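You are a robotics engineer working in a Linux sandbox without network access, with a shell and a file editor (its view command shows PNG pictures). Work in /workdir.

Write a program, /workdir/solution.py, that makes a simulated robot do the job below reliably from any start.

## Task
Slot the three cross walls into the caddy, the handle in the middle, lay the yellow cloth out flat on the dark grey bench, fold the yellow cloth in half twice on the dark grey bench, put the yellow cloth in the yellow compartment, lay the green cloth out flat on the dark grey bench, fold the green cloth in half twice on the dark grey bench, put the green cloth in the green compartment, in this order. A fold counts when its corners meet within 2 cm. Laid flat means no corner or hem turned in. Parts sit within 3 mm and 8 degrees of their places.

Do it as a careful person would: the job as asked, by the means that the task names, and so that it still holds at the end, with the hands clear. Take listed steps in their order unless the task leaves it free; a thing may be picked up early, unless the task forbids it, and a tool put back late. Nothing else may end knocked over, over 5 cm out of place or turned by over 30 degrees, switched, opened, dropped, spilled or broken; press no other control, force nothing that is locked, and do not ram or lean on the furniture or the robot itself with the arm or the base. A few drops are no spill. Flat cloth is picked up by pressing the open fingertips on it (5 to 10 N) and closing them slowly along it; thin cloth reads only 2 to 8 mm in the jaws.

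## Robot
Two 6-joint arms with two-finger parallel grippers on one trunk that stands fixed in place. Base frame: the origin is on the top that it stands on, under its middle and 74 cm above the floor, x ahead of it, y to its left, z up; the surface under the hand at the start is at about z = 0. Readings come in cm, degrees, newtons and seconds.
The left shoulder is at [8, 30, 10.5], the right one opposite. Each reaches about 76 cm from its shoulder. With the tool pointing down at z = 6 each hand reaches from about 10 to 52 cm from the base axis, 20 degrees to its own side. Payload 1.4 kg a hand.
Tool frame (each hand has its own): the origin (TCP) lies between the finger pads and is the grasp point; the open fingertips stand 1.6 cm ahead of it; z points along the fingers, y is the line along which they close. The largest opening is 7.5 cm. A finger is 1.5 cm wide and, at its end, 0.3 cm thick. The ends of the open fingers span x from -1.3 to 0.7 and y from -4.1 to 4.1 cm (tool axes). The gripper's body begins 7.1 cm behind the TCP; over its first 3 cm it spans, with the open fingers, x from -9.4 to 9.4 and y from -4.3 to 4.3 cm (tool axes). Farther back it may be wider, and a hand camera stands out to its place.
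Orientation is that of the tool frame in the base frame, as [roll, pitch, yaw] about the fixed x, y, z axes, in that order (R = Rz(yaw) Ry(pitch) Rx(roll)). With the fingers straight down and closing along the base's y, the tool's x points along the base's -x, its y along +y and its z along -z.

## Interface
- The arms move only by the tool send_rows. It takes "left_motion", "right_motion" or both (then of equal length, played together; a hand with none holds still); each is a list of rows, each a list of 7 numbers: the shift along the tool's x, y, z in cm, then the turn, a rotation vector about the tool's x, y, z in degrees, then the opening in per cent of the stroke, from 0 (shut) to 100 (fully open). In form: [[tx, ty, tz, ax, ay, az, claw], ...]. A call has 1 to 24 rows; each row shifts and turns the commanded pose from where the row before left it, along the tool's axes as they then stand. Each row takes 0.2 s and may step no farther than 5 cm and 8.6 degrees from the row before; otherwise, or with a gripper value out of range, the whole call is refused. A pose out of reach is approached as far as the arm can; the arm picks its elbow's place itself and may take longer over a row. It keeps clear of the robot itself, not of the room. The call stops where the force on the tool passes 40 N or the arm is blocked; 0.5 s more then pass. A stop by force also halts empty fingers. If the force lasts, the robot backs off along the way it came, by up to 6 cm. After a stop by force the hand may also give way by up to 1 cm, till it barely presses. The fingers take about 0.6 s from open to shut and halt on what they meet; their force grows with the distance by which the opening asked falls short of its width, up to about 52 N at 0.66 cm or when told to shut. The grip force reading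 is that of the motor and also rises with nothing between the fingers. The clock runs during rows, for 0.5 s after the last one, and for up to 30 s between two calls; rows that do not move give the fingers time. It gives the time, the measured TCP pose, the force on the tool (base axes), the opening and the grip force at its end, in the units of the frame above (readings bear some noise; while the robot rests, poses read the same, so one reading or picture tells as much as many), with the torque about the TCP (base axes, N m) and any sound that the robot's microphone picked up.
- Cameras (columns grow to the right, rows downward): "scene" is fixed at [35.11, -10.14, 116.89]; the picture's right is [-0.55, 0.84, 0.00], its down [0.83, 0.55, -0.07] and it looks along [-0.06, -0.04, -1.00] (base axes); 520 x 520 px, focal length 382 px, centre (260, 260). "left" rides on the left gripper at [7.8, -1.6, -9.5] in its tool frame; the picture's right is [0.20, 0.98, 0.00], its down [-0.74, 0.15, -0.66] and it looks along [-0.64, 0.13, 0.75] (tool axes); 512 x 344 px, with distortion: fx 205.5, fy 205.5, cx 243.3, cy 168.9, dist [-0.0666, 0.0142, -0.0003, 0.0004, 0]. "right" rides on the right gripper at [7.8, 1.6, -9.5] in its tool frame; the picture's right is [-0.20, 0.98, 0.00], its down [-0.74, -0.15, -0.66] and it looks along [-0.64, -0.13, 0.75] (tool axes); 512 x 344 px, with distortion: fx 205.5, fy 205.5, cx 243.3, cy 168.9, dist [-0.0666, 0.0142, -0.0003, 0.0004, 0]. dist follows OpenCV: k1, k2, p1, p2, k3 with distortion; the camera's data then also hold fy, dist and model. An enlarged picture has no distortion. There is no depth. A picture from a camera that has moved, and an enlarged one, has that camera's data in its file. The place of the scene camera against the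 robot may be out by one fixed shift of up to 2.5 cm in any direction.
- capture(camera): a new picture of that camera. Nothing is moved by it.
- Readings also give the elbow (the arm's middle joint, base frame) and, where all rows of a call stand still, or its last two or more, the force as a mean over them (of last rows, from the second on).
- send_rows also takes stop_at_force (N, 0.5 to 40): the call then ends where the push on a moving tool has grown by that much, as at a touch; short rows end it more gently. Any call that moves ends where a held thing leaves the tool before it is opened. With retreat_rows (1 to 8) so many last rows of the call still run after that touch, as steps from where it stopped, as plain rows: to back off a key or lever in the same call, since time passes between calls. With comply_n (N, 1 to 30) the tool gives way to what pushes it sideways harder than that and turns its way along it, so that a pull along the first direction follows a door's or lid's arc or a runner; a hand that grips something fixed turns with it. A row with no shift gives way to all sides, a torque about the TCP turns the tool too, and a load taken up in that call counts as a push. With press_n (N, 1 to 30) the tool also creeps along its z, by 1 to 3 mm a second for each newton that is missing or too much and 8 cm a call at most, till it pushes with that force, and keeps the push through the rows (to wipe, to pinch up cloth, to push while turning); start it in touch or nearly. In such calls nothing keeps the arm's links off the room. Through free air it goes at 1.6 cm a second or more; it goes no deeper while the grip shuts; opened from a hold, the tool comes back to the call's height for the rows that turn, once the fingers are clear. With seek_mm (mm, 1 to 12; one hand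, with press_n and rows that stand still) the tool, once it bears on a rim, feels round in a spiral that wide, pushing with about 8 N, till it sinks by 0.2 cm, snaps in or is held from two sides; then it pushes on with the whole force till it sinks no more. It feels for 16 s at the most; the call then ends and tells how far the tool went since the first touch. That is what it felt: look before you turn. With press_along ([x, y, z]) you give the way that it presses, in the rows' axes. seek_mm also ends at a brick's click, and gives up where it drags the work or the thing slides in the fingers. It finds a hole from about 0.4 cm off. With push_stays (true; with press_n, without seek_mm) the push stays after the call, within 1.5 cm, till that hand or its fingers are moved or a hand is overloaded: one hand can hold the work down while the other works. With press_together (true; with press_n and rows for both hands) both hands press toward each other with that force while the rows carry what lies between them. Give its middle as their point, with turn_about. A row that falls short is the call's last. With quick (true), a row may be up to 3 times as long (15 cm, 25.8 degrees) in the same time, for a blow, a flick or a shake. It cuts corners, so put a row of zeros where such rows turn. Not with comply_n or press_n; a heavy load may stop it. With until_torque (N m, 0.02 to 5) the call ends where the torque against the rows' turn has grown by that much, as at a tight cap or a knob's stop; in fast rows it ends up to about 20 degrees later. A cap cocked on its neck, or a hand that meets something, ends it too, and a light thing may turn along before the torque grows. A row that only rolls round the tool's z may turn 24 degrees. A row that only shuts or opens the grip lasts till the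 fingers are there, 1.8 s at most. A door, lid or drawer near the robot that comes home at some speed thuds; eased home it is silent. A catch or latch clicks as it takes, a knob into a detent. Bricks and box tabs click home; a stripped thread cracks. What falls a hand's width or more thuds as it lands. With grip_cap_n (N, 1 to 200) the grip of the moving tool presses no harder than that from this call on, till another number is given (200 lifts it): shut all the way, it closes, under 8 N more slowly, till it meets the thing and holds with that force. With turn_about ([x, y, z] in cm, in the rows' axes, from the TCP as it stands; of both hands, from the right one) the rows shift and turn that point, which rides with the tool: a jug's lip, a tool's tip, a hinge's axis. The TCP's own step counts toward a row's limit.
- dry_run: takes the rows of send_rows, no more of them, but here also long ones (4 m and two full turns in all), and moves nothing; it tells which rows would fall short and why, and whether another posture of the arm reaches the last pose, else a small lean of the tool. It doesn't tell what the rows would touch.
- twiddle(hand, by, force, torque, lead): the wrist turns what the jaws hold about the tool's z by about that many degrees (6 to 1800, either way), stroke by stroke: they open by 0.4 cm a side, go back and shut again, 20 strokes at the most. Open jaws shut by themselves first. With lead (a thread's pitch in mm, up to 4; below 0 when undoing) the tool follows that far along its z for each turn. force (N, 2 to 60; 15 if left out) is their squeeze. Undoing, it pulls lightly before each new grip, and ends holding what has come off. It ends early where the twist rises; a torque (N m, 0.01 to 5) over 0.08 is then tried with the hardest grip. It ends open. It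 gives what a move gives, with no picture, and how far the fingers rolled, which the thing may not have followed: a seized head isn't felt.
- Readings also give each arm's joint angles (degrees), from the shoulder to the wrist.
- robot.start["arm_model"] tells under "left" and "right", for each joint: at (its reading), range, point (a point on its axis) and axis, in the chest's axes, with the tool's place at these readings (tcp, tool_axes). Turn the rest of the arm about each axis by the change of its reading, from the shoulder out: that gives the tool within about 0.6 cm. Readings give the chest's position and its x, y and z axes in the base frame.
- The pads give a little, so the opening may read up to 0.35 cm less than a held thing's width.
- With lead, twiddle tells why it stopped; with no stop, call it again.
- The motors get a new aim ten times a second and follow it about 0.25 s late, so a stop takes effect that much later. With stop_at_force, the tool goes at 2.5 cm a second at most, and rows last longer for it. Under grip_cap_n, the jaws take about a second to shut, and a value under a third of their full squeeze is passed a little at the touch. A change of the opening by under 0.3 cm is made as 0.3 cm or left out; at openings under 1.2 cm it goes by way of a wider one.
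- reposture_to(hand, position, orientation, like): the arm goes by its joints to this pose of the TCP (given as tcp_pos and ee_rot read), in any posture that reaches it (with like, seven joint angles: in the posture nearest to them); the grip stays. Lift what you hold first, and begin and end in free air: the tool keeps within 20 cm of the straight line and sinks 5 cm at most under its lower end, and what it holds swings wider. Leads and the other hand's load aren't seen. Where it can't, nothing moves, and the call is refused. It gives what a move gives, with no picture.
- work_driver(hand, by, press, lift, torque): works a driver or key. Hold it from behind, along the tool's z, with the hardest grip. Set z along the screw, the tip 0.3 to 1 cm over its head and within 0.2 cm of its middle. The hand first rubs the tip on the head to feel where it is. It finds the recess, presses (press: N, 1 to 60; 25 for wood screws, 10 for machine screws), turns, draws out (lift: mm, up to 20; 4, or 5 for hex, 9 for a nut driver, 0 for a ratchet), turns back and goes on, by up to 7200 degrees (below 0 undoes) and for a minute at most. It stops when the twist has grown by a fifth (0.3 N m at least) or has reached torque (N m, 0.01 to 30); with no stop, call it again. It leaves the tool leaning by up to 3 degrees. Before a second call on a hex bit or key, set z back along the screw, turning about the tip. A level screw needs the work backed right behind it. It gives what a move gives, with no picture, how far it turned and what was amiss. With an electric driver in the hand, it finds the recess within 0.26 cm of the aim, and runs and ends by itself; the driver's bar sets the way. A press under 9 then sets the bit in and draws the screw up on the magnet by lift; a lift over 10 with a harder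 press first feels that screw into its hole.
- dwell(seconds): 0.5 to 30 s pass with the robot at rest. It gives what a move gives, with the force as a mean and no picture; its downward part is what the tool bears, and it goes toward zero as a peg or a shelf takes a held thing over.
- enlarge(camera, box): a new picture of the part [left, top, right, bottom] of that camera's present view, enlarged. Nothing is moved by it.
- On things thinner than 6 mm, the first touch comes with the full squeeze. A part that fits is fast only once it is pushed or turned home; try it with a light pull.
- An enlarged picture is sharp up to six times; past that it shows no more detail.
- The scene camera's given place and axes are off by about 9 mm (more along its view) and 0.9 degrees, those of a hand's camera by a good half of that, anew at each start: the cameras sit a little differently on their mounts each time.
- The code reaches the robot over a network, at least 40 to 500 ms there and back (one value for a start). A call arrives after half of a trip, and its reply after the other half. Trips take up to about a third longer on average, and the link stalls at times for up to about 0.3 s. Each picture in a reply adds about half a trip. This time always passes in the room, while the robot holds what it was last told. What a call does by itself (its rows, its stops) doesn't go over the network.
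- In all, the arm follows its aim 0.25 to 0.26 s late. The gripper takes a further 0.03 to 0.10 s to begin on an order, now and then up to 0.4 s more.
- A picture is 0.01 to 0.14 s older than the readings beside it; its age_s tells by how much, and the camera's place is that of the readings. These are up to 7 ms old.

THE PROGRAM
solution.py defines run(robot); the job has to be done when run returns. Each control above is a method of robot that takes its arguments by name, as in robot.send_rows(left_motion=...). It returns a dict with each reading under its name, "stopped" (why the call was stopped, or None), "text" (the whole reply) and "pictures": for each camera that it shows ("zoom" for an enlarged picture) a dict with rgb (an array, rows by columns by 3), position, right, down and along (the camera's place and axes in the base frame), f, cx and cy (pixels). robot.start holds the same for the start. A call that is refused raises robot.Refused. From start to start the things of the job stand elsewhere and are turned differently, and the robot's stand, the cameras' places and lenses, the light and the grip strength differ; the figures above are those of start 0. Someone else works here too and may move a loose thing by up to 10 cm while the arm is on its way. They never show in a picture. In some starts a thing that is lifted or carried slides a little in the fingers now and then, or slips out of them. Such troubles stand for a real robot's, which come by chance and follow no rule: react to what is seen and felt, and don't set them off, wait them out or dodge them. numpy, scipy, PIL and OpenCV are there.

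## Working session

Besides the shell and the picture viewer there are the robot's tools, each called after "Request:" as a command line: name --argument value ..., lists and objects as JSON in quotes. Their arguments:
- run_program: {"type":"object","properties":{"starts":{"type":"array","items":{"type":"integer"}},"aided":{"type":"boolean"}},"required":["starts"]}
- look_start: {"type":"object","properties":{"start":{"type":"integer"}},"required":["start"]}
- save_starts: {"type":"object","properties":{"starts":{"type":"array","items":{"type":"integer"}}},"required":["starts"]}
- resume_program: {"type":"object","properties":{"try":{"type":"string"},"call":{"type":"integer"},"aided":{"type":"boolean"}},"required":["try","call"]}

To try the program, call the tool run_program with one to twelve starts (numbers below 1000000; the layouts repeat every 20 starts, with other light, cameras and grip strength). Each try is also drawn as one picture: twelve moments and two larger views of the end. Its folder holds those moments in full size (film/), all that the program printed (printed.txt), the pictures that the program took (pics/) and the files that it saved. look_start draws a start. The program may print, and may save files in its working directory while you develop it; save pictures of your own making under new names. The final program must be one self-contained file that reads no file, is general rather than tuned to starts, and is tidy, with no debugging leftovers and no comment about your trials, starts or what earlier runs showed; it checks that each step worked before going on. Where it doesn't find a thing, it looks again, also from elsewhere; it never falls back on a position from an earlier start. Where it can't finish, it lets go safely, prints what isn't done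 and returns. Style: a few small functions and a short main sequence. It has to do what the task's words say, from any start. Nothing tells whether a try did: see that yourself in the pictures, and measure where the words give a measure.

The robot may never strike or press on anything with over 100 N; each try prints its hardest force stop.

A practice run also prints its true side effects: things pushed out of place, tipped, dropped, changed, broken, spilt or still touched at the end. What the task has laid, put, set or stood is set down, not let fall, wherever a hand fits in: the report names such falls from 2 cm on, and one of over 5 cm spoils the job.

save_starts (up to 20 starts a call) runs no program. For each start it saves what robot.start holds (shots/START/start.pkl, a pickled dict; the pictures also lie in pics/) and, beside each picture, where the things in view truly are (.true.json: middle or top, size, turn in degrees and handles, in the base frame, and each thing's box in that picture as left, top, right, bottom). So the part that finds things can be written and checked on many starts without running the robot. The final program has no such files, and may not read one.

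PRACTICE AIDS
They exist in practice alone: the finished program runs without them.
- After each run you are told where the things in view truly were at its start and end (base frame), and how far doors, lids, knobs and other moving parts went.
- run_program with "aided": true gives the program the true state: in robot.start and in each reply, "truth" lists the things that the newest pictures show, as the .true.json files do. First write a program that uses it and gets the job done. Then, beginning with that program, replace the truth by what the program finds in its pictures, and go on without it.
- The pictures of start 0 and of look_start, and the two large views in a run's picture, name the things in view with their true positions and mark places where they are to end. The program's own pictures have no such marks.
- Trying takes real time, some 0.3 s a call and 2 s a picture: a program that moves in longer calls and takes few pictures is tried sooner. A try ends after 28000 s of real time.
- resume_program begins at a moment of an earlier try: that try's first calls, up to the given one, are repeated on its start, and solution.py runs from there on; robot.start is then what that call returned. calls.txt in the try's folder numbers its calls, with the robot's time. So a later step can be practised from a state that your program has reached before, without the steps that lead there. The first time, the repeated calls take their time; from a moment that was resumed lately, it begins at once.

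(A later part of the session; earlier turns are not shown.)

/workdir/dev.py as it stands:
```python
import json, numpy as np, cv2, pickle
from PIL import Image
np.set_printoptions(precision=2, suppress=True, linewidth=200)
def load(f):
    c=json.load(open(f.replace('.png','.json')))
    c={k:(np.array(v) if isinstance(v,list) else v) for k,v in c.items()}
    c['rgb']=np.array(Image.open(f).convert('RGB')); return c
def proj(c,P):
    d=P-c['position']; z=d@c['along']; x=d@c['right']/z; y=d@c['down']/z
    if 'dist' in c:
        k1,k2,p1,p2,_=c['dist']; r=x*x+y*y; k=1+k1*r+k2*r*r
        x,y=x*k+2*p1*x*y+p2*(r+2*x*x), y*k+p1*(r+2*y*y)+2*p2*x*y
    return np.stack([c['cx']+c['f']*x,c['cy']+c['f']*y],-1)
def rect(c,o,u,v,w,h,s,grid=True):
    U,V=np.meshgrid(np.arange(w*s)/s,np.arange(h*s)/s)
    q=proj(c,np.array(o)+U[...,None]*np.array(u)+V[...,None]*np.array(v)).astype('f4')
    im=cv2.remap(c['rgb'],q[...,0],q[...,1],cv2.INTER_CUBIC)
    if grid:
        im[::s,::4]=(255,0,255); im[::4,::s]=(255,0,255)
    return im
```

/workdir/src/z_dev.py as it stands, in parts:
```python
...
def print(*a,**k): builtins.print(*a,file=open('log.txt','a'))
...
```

View /workdir/v/a.png

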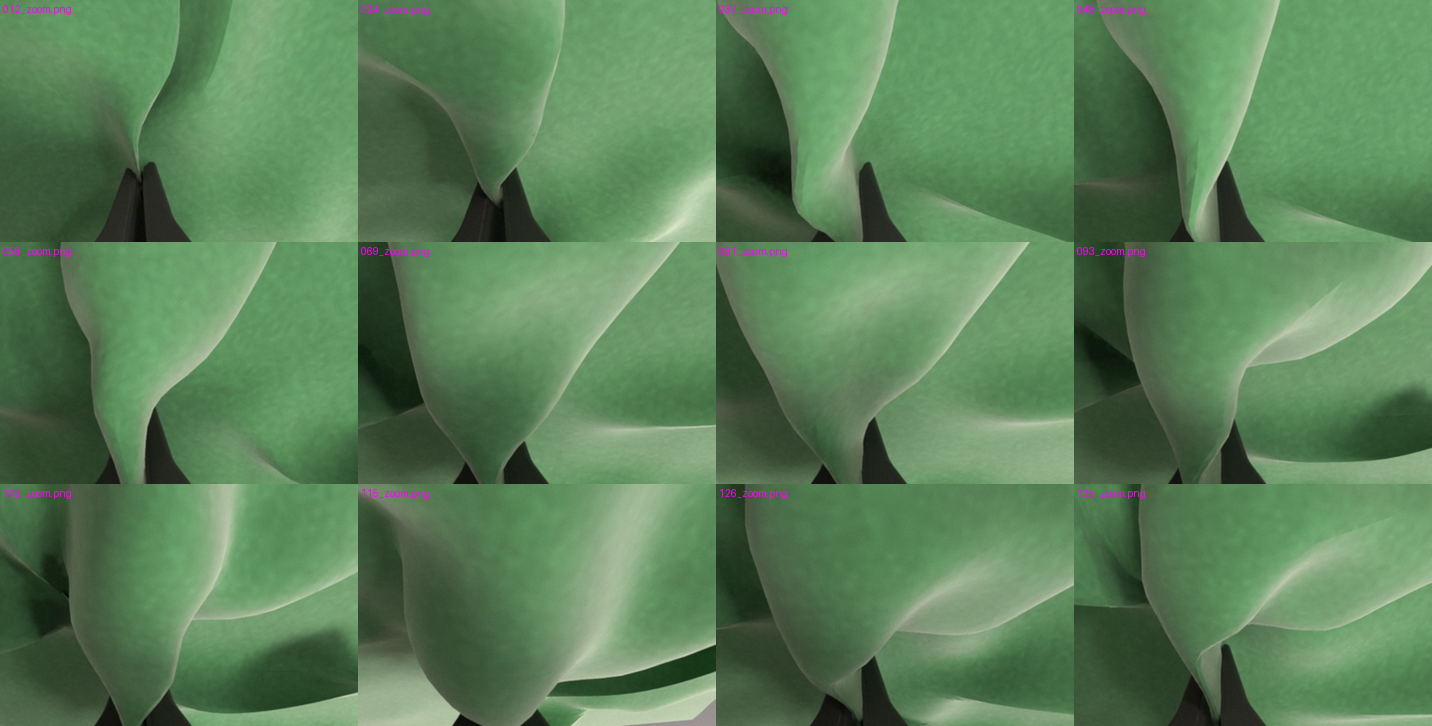

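```bash
cd /workdir; python3 -c "
from dev import *
P='runs/003_start0/pics/'
u=np.array([np.cos(np.radians(-15)),np.sin(np.radians(-15)),0]); v=np.array([u[1],-u[0],0])
c=load(P+'002_zoom.png'); c['rgb']=(255*(c['rgb']/255.)**.55).astype('u1')
a=rect(c,np.array([28.1,-15.3,1.5])-14*u-8*v,u,v,28,14,50)
b=rect(load(P+'001_zoom.png'),[8,18,.5],[1,0,0],[0,-1,0],46,24,30)
b=np.pad(b,((0,0),(0,20),(0,0)))
Image.fromarray(np.vstack([a,b])).save('v/a.png')
"
```

```text
(no output)
```

View /workdir/v/a.png

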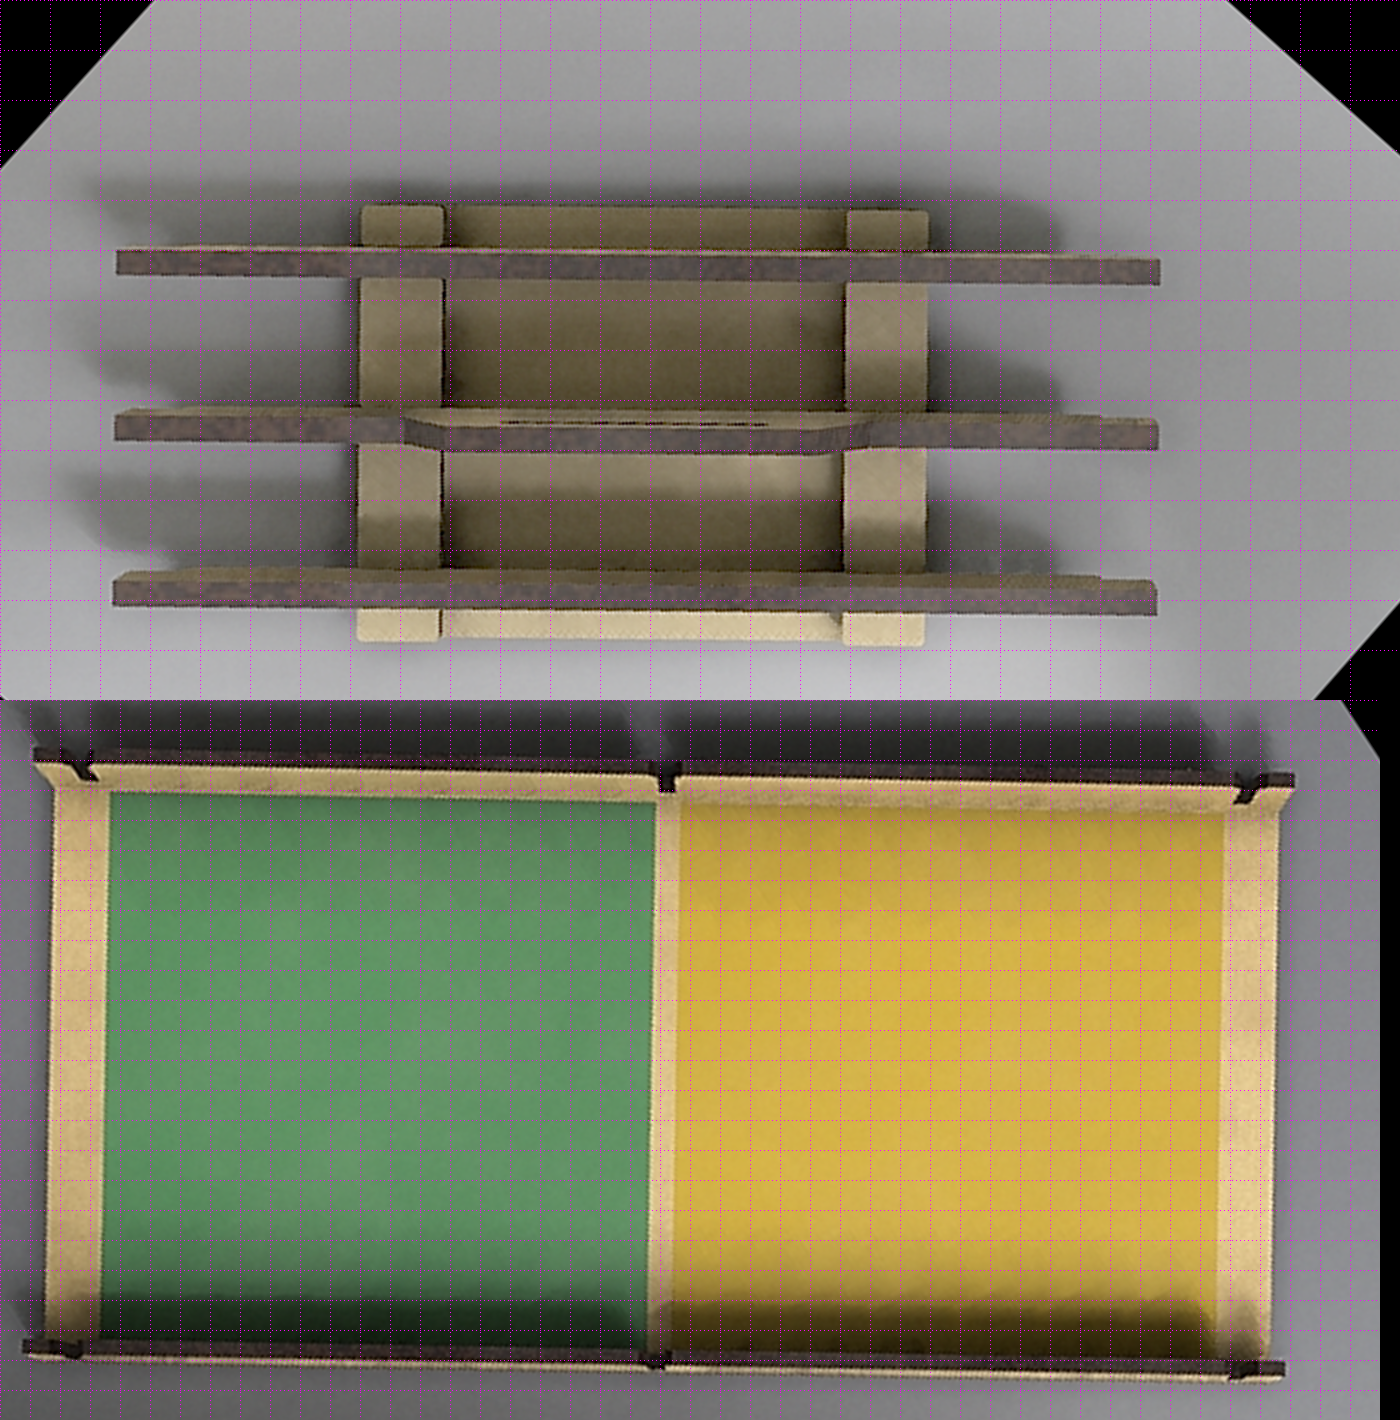

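```bash
cd /workdir; ls; ls src runs; cat src/a_head.py; cat src/b_arm.py
```

```text
dev.py
e1.py
e2.py
e3.py
e4.py
e5.py
kin.py
last.sh
lib0.py
mk.sh
mock.py
mont.py
pics
runs
shots
solution.py
src
start0
t1.py
v
runs:
002_start1
003_start0
004_start2
005_start0
006_start2
007_start2
008_start2
009_start2
010_start2

src:
a_head.py
b_arm.py
z_dev.py
import cv2
import numpy as np
from scipy import ndimage, optimize
from scipy.spatial.transform import Rotation

UP = np.array([0., 0., 1.])


class Trouble(Exception):
    """A step that cannot be done or did not work."""


def unit(v):
    return np.asarray(v, float) / max(np.linalg.norm(v), 1e-9)


def heading(deg):
    return np.array([np.cos(np.radians(deg)), np.sin(np.radians(deg)), 0.])


def bearing(v):
    return np.degrees(np.arctan2(v[1], v[0]))


def wrap(deg, period=360):
    return (deg + period / 2) % period - period / 2


def at(p, z=0.):
    return np.array([p[0], p[1], z], float)


def dist(p, q):
    return float(np.hypot(p[0] - q[0], p[1] - q[1]))


def turn(vector_deg):
    return Rotation.from_rotvec(vector_deg, degrees=True).as_matrix()


def turn_of(matrix):
    return Rotation.from_matrix(matrix).as_rotvec(degrees=True)


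def tool(yaw, lean=0.):
    """Tool axes with the fingers leaning by `lean` toward `yaw`, the camera behind them."""
    c, s = np.cos(np.radians(lean)), np.sin(np.radians(lean))
    ahead = heading(yaw)
    return np.column_stack([-c * ahead - s * UP, np.cross(UP, ahead), s * ahead - c * UP])


# ---------------------------------------------------------------- arms

UPPER, FORE, LINK, HAND, HAND_OFFSET, TIP = 26.4, 25.22, 7.4, 16.63, 4.4, 1.6
ELBOW_BEND, STROKE = 13.77, 7.5
JOINT_LOW = np.array([-145, -88, ELBOW_BEND, -88, -88, -118])
JOINT_HIGH = np.array([145, 118, 175, 88, 88, 118])
DEAD_BAND = np.array([.35, .85, .8, .75, .8, .6])


class Arm:
    """One arm. Its poses are (fingertip point, tool axes); openings are in cm."""

    def __init__(self, robot, name):
        self.robot, self.name = robot, name
        self.base = np.array([6., 30. if name == 'left' else -30., 10.5])
        self.reply = robot.start
        self.opening = self.width
        self.anchor()

    @property
    def width(self):
        return self.reply[self.name + '_gripper_width']

    @property
    def force(self):
        return np.array(self.reply[self.name + '_wrist_force'])

    @property
    def pose(self):
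        axes = Rotation.from_euler('xyz', self.reply[self.name + '_ee_rot'], degrees=True).as_matrix()
        return np.array(self.reply[self.name + '_tcp_pos']) + TIP * axes[:, 2], axes

    def anchor(self):
        """Make the commanded pose a known one: the present pose."""
        tip, axes = self.aim = self.command = self.pose
        self.lead = np.zeros(6)
        try:
            self.reply = self.robot.reposture_to(
                hand=self.name, position=(tip - TIP * axes[:, 2]).tolist(),
                orientation=Rotation.from_matrix(axes).as_euler('xyz', degrees=True).tolist())
        except self.robot.Refused:
            pass

    def joints(self, tip, axes):
        """Inverse kinematics; a point too far away gives a straight elbow."""
        z = axes[:, 2]
        wrist = tip - (HAND + TIP) * z - HAND_OFFSET * axes[:, 0] - self.base
        out = unit(at(wrist))
        side = np.array([-out[1], out[0], 0.])
        pitch = np.arctan2(z @ out, z[2]) % (2 * np.pi)
        a, b = wrist @ out - 2 - LINK * np.sin(pitch), wrist[2] - LINK * np.cos(pitch)
        elbow = np.arccos(np.clip((a * a + b * b - UPPER ** 2 - FORE ** 2) / (2 * UPPER * FORE), -1, 1))
        shoulder = np.arctan2(a, b) - np.arctan2(FORE * np.sin(elbow), UPPER + FORE * np.cos(elbow))
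        x = np.cos(pitch) * out - np.sin(pitch) * UP
        q = np.degrees([np.arctan2(out[1], out[0]), shoulder, elbow, pitch - shoulder - elbow,
                        np.arcsin(z @ side), np.arctan2(axes[:, 0] @ np.cross(z, x), axes[:, 0] @ x)])
        return q + [0, 0, ELBOW_BEND, -ELBOW_BEND, 0, 0]

    def place_of(self, q):
        """Forward kinematics."""
        shoulder, fore, pitch = np.radians([q[1], q[1] + q[2] - ELBOW_BEND, q[1] + q[2] + q[3]])
        lengths, angles = np.array([UPPER, FORE, LINK]), np.array([shoulder, fore, pitch])
        wrist = self.base + (2 + lengths @ np.sin(angles)) * heading(q[0]) + lengths @ np.cos(angles) * UP
        axes = turn(q[0] * UP) @ Rotation.from_euler('YXZ', [q[1] + q[2] + q[3], -q[4], q[5]], degrees=True).as_matrix()
        return wrist + (HAND + TIP) * axes[:, 2] + HAND_OFFSET * axes[:, 0], axes

    def margin(self, tip, axes):
        """Degrees left to the nearest joint limit."""
        q = self.joints(tip, axes)
        return min((q - JOINT_LOW).min(), (JOINT_HIGH - q).min())

    def row(self, pose, opening):
        """The row that takes the commanded pose to `pose`."""
        (p, a), (q, b) = self.command, pose
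        self.command = pose
        shift = a.T @ (q - TIP * b[:, 2] - p + TIP * a[:, 2])
        return [*shift.tolist(), *turn_of(a.T @ b).tolist(), float(np.clip(100 * opening / STROKE, 0, 100))]

    def attitude(self, tip, axes):
        """The tool's lean outward, lean sideways and roll, as seen from the arm's base."""
        local = turn([0, -180, 0]) @ turn(-bearing(tip - self.base) * UP) @ axes
        return Rotation.from_matrix(local).as_euler('YXZ', degrees=True) * [-1, 1, 1]

    def reaching(self, tip, attitude):
        """The pose with this attitude, leant farther out and rolled back where the joints need it."""
        out, side, roll = attitude
        for _ in range(200):
            axes = turn(bearing(tip - self.base) * UP) @ Rotation.from_euler(
                'YXZ', [180 - out, side, roll], degrees=True).as_matrix()
            q = self.joints(tip, axes)
            if abs(q[5]) > JOINT_HIGH[5] - 2:
                roll -= np.sign(roll)
            elif q[3] > JOINT_HIGH[3] - 3 or q[2] < ELBOW_BEND + 12:
                out += .5
            else:
                break
        if self.margin(tip, axes) < 1.9 or out > 80:
            raise Trouble(f'the {self.name} hand cannot reach {tip.round(1)}')
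        return tip, axes

    def poses(self, start, end, count):
        """Poses along the straight line between two stops."""
        a, b = self.attitude(*start[:2]), self.attitude(*end[:2])
        return [(*self.reaching(start[0] + t * (end[0] - start[0]), a + t * (b - a)), start[2] + t * (end[2] - start[2]))
                for t in np.arange(1, count + 1) / count]

    def rows(self, poses):
        """Rows through the poses; each joint is led by its dead band in the way it turns."""
        rows, last = [], self.joints(*self.aim)
        for tip, axes, opening in poses:
            q = self.joints(tip, axes)
            wanted = np.clip(self.lead + 8 * (q - last), -DEAD_BAND, DEAD_BAND)
            self.lead = self.lead + np.clip(wanted - self.lead, -.9, .9)
            rows.append(self.row(self.place_of(np.clip(q + self.lead, JOINT_LOW + .5, JOINT_HIGH - .5)), opening))
            last, self.aim, self.opening = q, (tip, axes), opening
        return rows

    def move(self, *stops, **how):
        drive({self: stops}, **how)

    def route(self, tip, axes, height, count=4):
        """Stops that lead up to `height`, round the arm's base and to above `tip`."""
        start = self.aim[0]
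        ends = np.array([[dist(p, self.base), bearing(p - self.base), *self.attitude(p, a)]
                         for p, a in (self.aim, (tip, axes))])
        stops = [(at(start, max(start[2], height)), None)]
        for t in np.arange(1, count + 1) / count:
            radius, angle, *attitude = ends[0] + t * (ends[1] - ends[0])
            z = max(height, start[2] + t * (tip[2] - start[2]))
            stops.append(self.reaching(at(self.base + radius * heading(angle), z), attitude))
        return stops + [(tip, axes)]


def send(rows, **options):
    """Play rows for one arm or both; a stop leaves the commanded pose unknown, so it is set anew."""
    arms = list(rows)
    for i in range(0, len(rows[arms[0]]), 24):
        reply = arms[0].robot.send_rows(**{a.name + '_motion': rows[a][i:i + 24] for a in arms}, **options)
        for arm in arms:
            arm.reply = reply
        if reply['stopped'] or 'out of reach' in reply['text']:
            for arm in arms:
                arm.anchor()
            raise Trouble('a move was cut short: ' + str(reply['stopped'] or 'out of reach'))


def drive(plans, step=3., spin=5.5, grip=2.5, **options):
    """Move arms together through stops (tip, axes, opening); None keeps what was before."""
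    paths = {arm: [(*arm.aim, arm.opening)] for arm in plans}
    for stops in zip(*plans.values()):
        ends = {arm: tuple(old if new is None else new for old, new in zip(paths[arm][-1], (*stop, None, None)))
                for arm, stop in zip(plans, stops)}
        count = 1
        while True:
            legs = {arm: arm.poses(paths[arm][-1], ends[arm], count) for arm in plans}
            need = max(max(np.linalg.norm(b[0] - a[0]) / step, np.linalg.norm(turn_of(a[1].T @ b[1])) / spin,
                           abs(b[2] - a[2]) / grip)
                       for arm in plans for a, b in zip(paths[arm][-1:] + legs[arm], legs[arm]))
            if need <= 1.001 or count > 150:
                break
            count = int(np.ceil(count * need - .001))
        for arm in plans:
            paths[arm] += legs[arm]
    send({arm: arm.rows(paths[arm][1:]) for arm in plans}, **options)


def settle(arms, within=.15, tries=3):
    """Work the arms, in free air, up to the poses they were aimed at."""
    for _ in range(tries):
        rows = {}
        for arm in arms:
            off, twist = arm.aim[0] - arm.pose[0], turn_of(arm.aim[1] @ arm.pose[1].T)
            if np.linalg.norm(off) < within and np.linalg.norm(twist) < 4 * within:
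                continue
            goal, now = arm.joints(*arm.aim), arm.joints(*arm.pose)
            lag, way = arm.joints(*arm.command) - now, np.sign(goal - now)
            push = way * np.clip(way * lag, DEAD_BAND, 2.5 * DEAD_BAND)
            arm.lead = np.where(abs(goal - now) > .12, push, .5 * lag)
            start, end = now + lag, np.clip(goal + arm.lead, JOINT_LOW + .5, JOINT_HIGH - .5)
            rows[arm] = [arm.row(arm.place_of(start + t * (end - start)), arm.opening) for t in (.5, 1, 1)]
        if not rows:
            return
        send(rows)
```

```bash
cd /workdir; cat src/z_dev.py; cat mk.sh; cat mock.py; cat dev.py; cat mont.py; cat e5.py; cat e3.py
```

```text
import time, pickle
np.set_printoptions(precision=2, suppress=True, linewidth=200)
T0=time.time()
import builtins
def print(*a,**k): builtins.print(*a,file=open('log.txt','a'))
def A(*v): return np.array(v,float)
def log(a,what=''):
    p,R=a.pose
    print(f"{what} {a.name[0]} t={a.reply['t']} real={time.time()-T0:.0f} tip={p} d={p-a.aim[0]} dR={turn_of(R@a.aim[1].T).round(1)} F={a.force} w={a.width}",flush=True)
def thing(r,name): return [t for t in r['truth'] if t['name']==name]
def dpx(c,p):
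    d = np.array(p)-c['position']
    return np.array([c['cx']+c['f']*d@c['right']/(d@c['along']), c['cy']+c['f']*d@c['down']/(d@c['along'])])
SC={}
def dzoom(robot,p,size):
    if 'c' not in SC: SC['c']=robot.start.get('pictures',{}).get('scene') or robot.capture(camera='scene')['pictures']['scene']
    c=SC['c']; u=dpx(c,p); w=size/2*c['f']/np.linalg.norm(c['position']-p)
    x=int(np.clip(u[0]-w,0,520-2*w)); y=int(np.clip(u[1]-w,0,520-2*w))
    return robot.enlarge(camera='scene', box=[x,y,int(x+2*w),int(y+2*w)])
def corners_of(r,name):
    t=thing(r,name+' cloth')[0]; print('  ',name,t['own_corners'],'top',t['top_z'],'open',t['lies_open'],flush=True); return np.array(t['own_corners'])

def hzoom(robot,cam='right',box=(175,70,335,178)): return robot.enlarge(camera=cam,box=list(box))
def best(arm, tips, axis=None, w=.02):
    cand=[]
    az=bearing(tips[0]-arm.base)
    for yaw in az+np.arange(-110,111,5):
        leans=[]; cost=0
        for p in tips:
            ok=[l for l in range(0,45,5) if min(arm.margin(at(p,z),tool(yaw,l)) for z in (p[2]-1,p[2]+3))>7]
            if not ok: cost=1e9; break
            leans.append(ok[0]); cost+=ok[0]*.01/len(tips)
        if cost<1e9: cand.append((cost+w*abs(wrap(yaw+90-axis,180)),yaw,leans))
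    return min(cand)[1:]
def safe(f,*a,**k):
    try: f(*a,**k)
    except Trouble as e: print('   TROUBLE',e)
cd /workdir; cat src/[a-y]_*.py src/z_dev.py $1 > solution.py
import sys, pickle, json, numpy as np, runpy, copy
from scipy.spatial.transform import Rotation as Rot
class Mock:
    class Refused(Exception): pass
    def __init__(s,n):
        s.start=pickle.load(open(f'shots/{n}/start.pkl','rb')); s.start['truth']=json.load(open(f'shots/{n}/pics/000_scene.true.json'))['things']
        s.r=dict(s.start); s.n=0
    def _rep(s): s.r=dict(s.r); s.r['text']=''; return s.r
    def reposture_to(s,hand,position,orientation,**k):
        s.r=dict(s.r); s.r[hand+'_tcp_pos']=position; s.r[hand+'_ee_rot']=orientation; return s._rep()
    def send_rows(s,left_motion=None,right_motion=None,**k):
        s.r=dict(s.r); json.dumps([left_motion,right_motion,k])
        if left_motion and right_motion: assert len(left_motion)==len(right_motion)
        for h,m in (('left',left_motion),('right',right_motion)):
            if not m: continue
            assert 1<=len(m)<=24
            p=np.array(s.r[h+'_tcp_pos']); R=Rot.from_euler('xyz',s.r[h+'_ee_rot'],degrees=True)
            for r in m:
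                assert np.linalg.norm(r[:3])<=5 and np.linalg.norm(r[3:6])<=8.6, r
                p=p+R.apply(r[:3]); R=R*Rot.from_rotvec(r[3:6],degrees=True)
            s.r[h+'_tcp_pos']=p.tolist(); s.r[h+'_ee_rot']=R.as_euler('xyz',degrees=True).tolist(); s.r[h+'_gripper_width']=max(.2,m[-1][6]*.075)
        s.r['t']=round(s.r['t']+.2*len(left_motion or right_motion)+.8,1)
        return s._rep()
    def capture(s,camera): return s._rep()
    def dwell(s,seconds): return s._rep()
    def enlarge(s,camera,box):
        r=dict(s._rep()); r['pictures']={'zoom':s.start['pictures'][camera]}; return r
if __name__=='__main__':
    runpy.run_path('solution.py')['run'](Mock(int(sys.argv[1])))
import json, numpy as np, cv2, pickle
from PIL import Image
np.set_printoptions(precision=2, suppress=True, linewidth=200)
def load(f):
    c=json.load(open(f.replace('.png','.json')))
    c={k:(np.array(v) if isinstance(v,list) else v) for k,v in c.items()}
    c['rgb']=np.array(Image.open(f).convert('RGB')); return c
def proj(c,P):
    d=P-c['position']; z=d@c['along']; x=d@c['right']/z; y=d@c['down']/z
    if 'dist' in c:
        k1,k2,p1,p2,_=c['dist']; r=x*x+y*y; k=1+k1*r+k2*r*r
        x,y=x*k+2*p1*x*y+p2*(r+2*x*x), y*k+p1*(r+2*y*y)+2*p2*x*y
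    return np.stack([c['cx']+c['f']*x,c['cy']+c['f']*y],-1)
def rect(c,o,u,v,w,h,s,grid=True):
    U,V=np.meshgrid(np.arange(w*s)/s,np.arange(h*s)/s)
    q=proj(c,np.array(o)+U[...,None]*np.array(u)+V[...,None]*np.array(v)).astype('f4')
    im=cv2.remap(c['rgb'],q[...,0],q[...,1],cv2.INTER_CUBIC)
    if grid:
        im[::s,::4]=(255,0,255); im[::4,::s]=(255,0,255)
    return im
import sys
from PIL import Image, ImageDraw
def mont(files, out, cols=3, scale=1.0):
    ims=[Image.open(f).convert('RGB') for f in files]
    ims=[i.resize((int(i.width*scale),int(i.height*scale)),Image.LANCZOS) for i in ims]
    w=max(i.width for i in ims); h=max(i.height for i in ims)
    rows=(len(ims)+cols-1)//cols
    M=Image.new('RGB',(w*cols,h*rows))
    for k,(i,f) in enumerate(zip(ims,files)):
        ImageDraw.Draw(i).text((3,3),f.split('/')[-1],fill=(255,0,255))
        M.paste(i,(k%cols*w,k//cols*h))
    M.save(out)
if __name__=='__main__':
    mont(sys.argv[4:],sys.argv[1],int(sys.argv[2]),float(sys.argv[3]))
def run(robot):
    a=Arm(robot,'right')
    p=A(7,-59,0); first=True
    for yaw,lean,roll,w0,depth,gs in ((-90,0,0,3.4,.5,.6),(-90,20,0,3.4,.5,.6),(-90,0,0,7,.5,.6),(-90,0,2,4.5,.5,.6),(-90,0,-2,4.5,.5,.6),(-90,20,2,4.5,.5,.6),(-90,20,-2,4.5,.5,.6),(-90,20,0,4.5,.15,.6),(-90,20,0,4.5,.5,5),(-90,35,0,3.4,.5,.6),(-90,20,0,2.4,.5,.6),(-90,10,0,3.4,.5,.6)):
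        R=turn(roll*heading(yaw))@tool(yaw,lean)
        zt=.35+.012*lean
        if first: a.move(*a.route(at(p,4),R,6)); first=False
        a.move((at(p,2.5),R,w0),(at(p,zt+1),R,w0)); settle([a])
        a.move((at(p,zt-depth),),step=1); s=f"z={a.pose[0][2]:.2f} F={a.force} M={a.reply['right_moment']}"
        safe(a.move,(None,None,1.3),grip=gs); s+=f" | z={a.pose[0][2]:.2f} F={a.force[2]} M={a.reply['right_moment']}"
        safe(a.move,(None,None,0),grip=2); w=a.width
        hzoom(robot)
        safe(a.move,(at(p,3+zt),),step=1.5)
        print(lean,roll,w0,depth,gs,s,'w',w,a.width,a.reply['t'])
        safe(a.move,(at(p,.8+zt),),(at(p,.2+zt),None,1.5),(None,None,6),(at(p,2+zt),),step=1.5)
def best(arm, tips, axis=None, w=.02):
    cand=[]
    az=bearing(tips[0]-arm.base)
    for yaw in az+np.arange(-110,111,10):
        leans=[]; cost=0
        for p in tips:
            ok=[l for l in range(0,45,5) if min(arm.margin(at(p,z),tool(yaw,l)) for z in (p[2]-1,p[2]+4))>8]
            if not ok: cost=1e9; break
            leans.append(ok[0]); cost+=ok[0]*.01/len(tips)
        if cost<1e9: cand.append((cost+w*abs(wrap(yaw+90-axis,180)),yaw,leans))
    return min(cand)[1:]
def carry(robot,a,p,q,axis,w0,h,over=0):
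    u=unit(q-p); D=dist(p,q)
    pts=[at(p+(q-p)*s,z) for s,z in ((0,0),(.05,2),(.25,h*.8),(.5,h),(.75,h*.8),(.95,2.5),(1,.8))]
    yaw,leans=best(a,pts,axis); print('yaw',yaw,leans,'axis err',wrap(yaw+90-axis,180))
    R=[tool(yaw,l) for l in leans]
    a.move(*a.route(at(p,6),R[0],10),(at(p,1.5),R[0],w0)); settle([a]); log(a,'above')
    a.move((at(p,-.6),),step=1); log(a,'pressed')
    a.move((None,None,0),grip=.35); log(a,'shut')
    robot.capture(camera='right')
    a.move(*zip(pts[1:4],R[1:4]),step=2); log(a,'mid')
    robot.capture(camera='right')
    a.move(*zip(pts[4:],R[4:]),step=2); log(a,'end')
    robot.capture(camera='right')
    a.move((None,None,2.5),(at(q,5),),step=1.5)
    robot.capture(camera='right')
    a.move(*a.route(A(35,-30,12),tool(0,10),10))
    return corners_of(dzoom(robot,A(7,-61,0),45),'green')
def run(robot):
    a=Arm(robot,'right'); log(a)
    C=corners_of(robot.start,'green')
    # own: 0 far +x, 1 near +x, 2 near -x, 3 far -x
    u=unit(C[2]-C[1]); v=unit(C[0]-C[1]); i=1.0
    C1=carry(robot,a,C[1]+i*u+i*v,C[2]-i*u+i*v,bearing(u),2.4,9)
    # second corner: find its inward direction
    n=unit(unit(at(C1[1]-C1[0]))+unit(at(C1[3]-C1[0])))
    C2=carry(robot,a,C1[0]+1.4*n,C1[3]-i*u-i*v,bearing(u),2.4,7)
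```

View /workdir/start0/pics/000_scene.png

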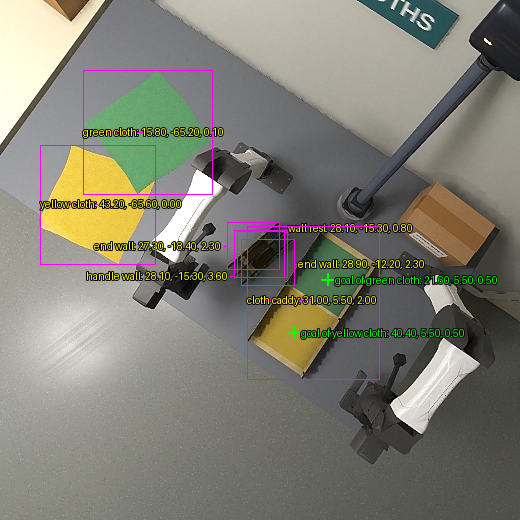

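```bash
cd /workdir; cat shots/0/pics/000_scene.true.json | head -c 6000; ls runs/010_start2 runs/010_start2/pics; cat runs/010_start2/log.txt
```

```text
{"time_s": 0.0, "things": [{"name": "end wall", "centre": [27.3, -18.4, 2.3], "size": [20.2, 0.5, 3.5], "yaw": 165.0, "tilt": 0, "foot_top_z": [0.5, 4.0], "box": [227, 222, 279, 269]}, {"name": "handle wall", "centre": [28.1, -15.3, 3.6], "size": [20.2, 0.5, 6.2], "yaw": 165.0, "tilt": 0, "foot_top_z": [0.5, 6.7], "box": [234, 230, 287, 277]}, {"name": "end wall", "centre": [28.9, -12.2, 2.3], "size": [20.2, 0.5, 3.5], "yaw": 165.0, "tilt": 0, "foot_top_z": [0.5, 4.0], "box": [241, 239, 294, 285]}, {"name": "yellow cloth", "centre": [43.2, -65.6, 0.0], "corners": [[59.5, -76.8, -2.7], [54.6, -49.3, 0.1], [26.7, -54.8, 0.1], [32.8, -82.3, 0.3]], "top_z": 0.4, "own_corners": [[59.5, -76.8, -2.7], [54.6, -49.3, 0.1], [26.7, -54.8, 0.1], [32.8, -82.3, 0.3]], "lies_open": 1.0, "box": [40, 145, 155, 264]}, {"name": "dark grey bench", "top": [18.5, -29.0, 0.0], "size": [138.0, 73.0], "yaw": 90.0}, {"name": "yellow compartment", "top": [40.4, 5.5, 0.5], "size": [18.2, 18.2], "yaw": 90.0}, {"name": "green cloth", "centre": [15.8, -65.2, 0.1], "corners": [[33.9, -56.8, 0.1], [7.1, -47.6, 0.1], [-1.6, -74.4, 0.1], [25.3, -83.5, 0.1]], "top_z": 0.3, "own_corners": [[25.3, -83.5, 0.1], [33.9, -56.8, 0.1], [7.1, -47.6, 0.1], [-1.6, -74.4, 0.1]], "lies_open": 1.0, "box": [83, 70, 212, 194]}, {"name": "green compartment", "top": [21.6, 5.5, 0.5], "size": [18.2, 18.2], "yaw": 90.0}, {"name": "wall rest", "centre": [28.1, -15.3, 0.8], "size": [8.6, 11.2, 1.5], "yaw": 75.0, "tilt": 0, "foot_top_z": [0.0, 1.5], "box": [237, 231, 284, 277]}, {"name": "cloth caddy", "centre": [31.0, 5.5, 2.0], "size": [19.4, 40.4, 4.0], "yaw": 90.0, "tilt":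 0, "foot_top_z": [0.0, 4.0], "box": [247, 226, 379, 379]}]}runs/010_start2:
calls.txt
film
film.png
log.txt
pics
printed.txt
solution.py

runs/010_start2/pics:
000_left.json
000_left.png
000_right.json
000_right.png
000_scene.json
000_scene.png
012_zoom.json
012_zoom.png
024_zoom.json
024_zoom.png
037_zoom.json
037_zoom.png
048_zoom.json
048_zoom.png
058_zoom.json
058_zoom.png
069_zoom.json
069_zoom.png
081_zoom.json
081_zoom.png
093_zoom.json
093_zoom.png
103_zoom.json
103_zoom.png
115_zoom.json
115_zoom.png
126_zoom.json
126_zoom.png
135_zoom.json
135_zoom.png
0 0 3.4 0.5 0.6 z=0.55 F=[-0.4 -1.1  8.9] M=[-0.02, 0.08, -0.01] | z=0.55 F=9.5 M=[-0.06, -0.02, 0.02] w 0.2 0.2 18.9
20 0 3.4 0.5 0.6 z=0.97 F=[-0.7  1.5 10.6] M=[0.12, -0.16, 0.02] | z=1.01 F=10.6 M=[0.06, -0.05, -0.03] w 0.3 0.17 40.5
0 0 7 0.5 0.6 z=0.57 F=[ 0.5 -0.1 10.2] M=[-0.08, 0.01, 0.02] | z=0.57 F=10.9 M=[-0.1, 0.02, 0.0] w 0.2 0.2 57.5
0 2 4.5 0.5 0.6 z=0.64 F=[ 1.3 -3.  10.6] M=[0.02, 0.25, 0.04] | z=0.59 F=9.2 M=[-0.01, 0.06, 0.03] w 0.2 0.2 73.3
0 -2 4.5 0.5 0.6 z=0.61 F=[ 0.  -2.1  9. ] M=[0.02, -0.21, 0.04] | z=0.56 F=8.2 M=[0.01, -0.1, 0.05] w 0.2 0.2 83.0
20 2 4.5 0.5 0.6 z=1.06 F=[ 0.6  1.2 13. ] M=[0.14, 0.19, -0.07] | z=1.04 F=12.2 M=[0.08, 0.07, -0.02] w 0.2 0.2 100.3
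20 -2 4.5 0.5 0.6 z=1.06 F=[-0.6  1.1  9.7] M=[0.15, -0.21, 0.02] | z=1.02 F=9.2 M=[0.06, -0.1, 0.01] w 0.2 0.2 117.7
20 0 4.5 0.15 0.6 z=1.00 F=[0. 1. 7.] M=[0.11, -0.08, 0.04] | z=1.03 F=7.8 M=[0.08, -0.04, 0.02] w 0.25 0.25 134.6
20 0 4.5 0.5 5 z=0.98 F=[0.6 3.2 9.4] M=[0.13, -0.08, -0.01] | z=1.01 F=9.6 M=[0.07, 0.01, -0.02] w 0.23 0.23 149.8
35 0 3.4 0.5 0.6 z=1.40 F=[-1.   1.2  6.6] M=[0.06, -0.07, 0.07] | z=1.40 F=7.3 M=[0.06, -0.02, 0.05] w 0.23 0.23 167.5
20 0 2.4 0.5 0.6 z=0.97 F=[-0.7  2.7 12. ] M=[0.15, -0.08, -0.01] | z=0.97 F=12.7 M=[0.14, -0.07, 0.03] w 0.25 0.25 178.8
10 0 3.4 0.5 0.6 z=0.71 F=[-0.1 -1.  10.6] M=[0.22, -0.19, 0.0] | z=0.68 F=12.8 M=[0.14, -0.04, -0.02] w 0.25 0.25 191.7
```

```bash
cd /workdir; python3 mont.py v/m.png 4 0.6 runs/010_start2/pics/*zoom.png; python3 -c "
from PIL import Image; print(Image.open('v/m.png').size)"
```

```text
(1228, 621)
```

View /workdir/v/m.png

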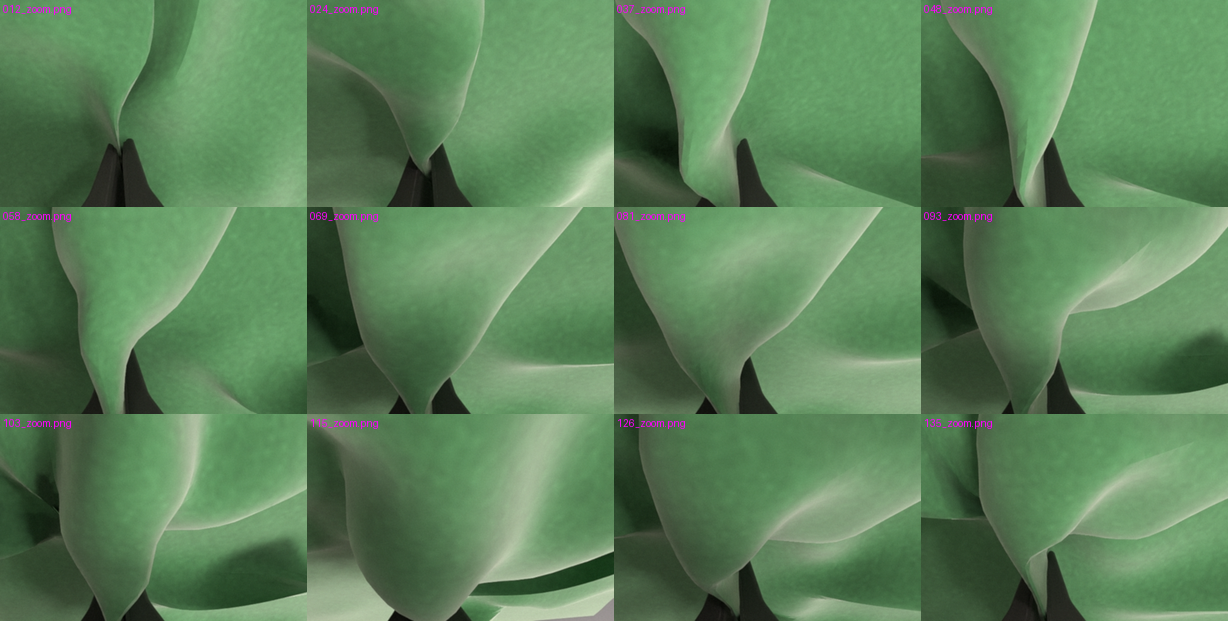

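```bash
cd /workdir; python3 mont.py v/m.png 3 0.9 shots/{0,1,2,3,4,5}/pics/000_right.png shots/{0,7,12}/pics/000_left.png; cat shots/0/pics/000_right.json
```

```text
{"position": [32.17, -27.79, 21.95], "right": [0.2085, 0.9779, 0.0118], "down": [0.7431, -0.1662, 0.6483], "along": [0.6359, -0.1263, -0.7613], "f": 205.5, "cx": 243.3, "cy": 168.9, "fy": 205.5, "dist": [-0.0666, 0.0142, -0.0003, 0.0004, 0], "model": "radial", "age_s": 0.049}
```

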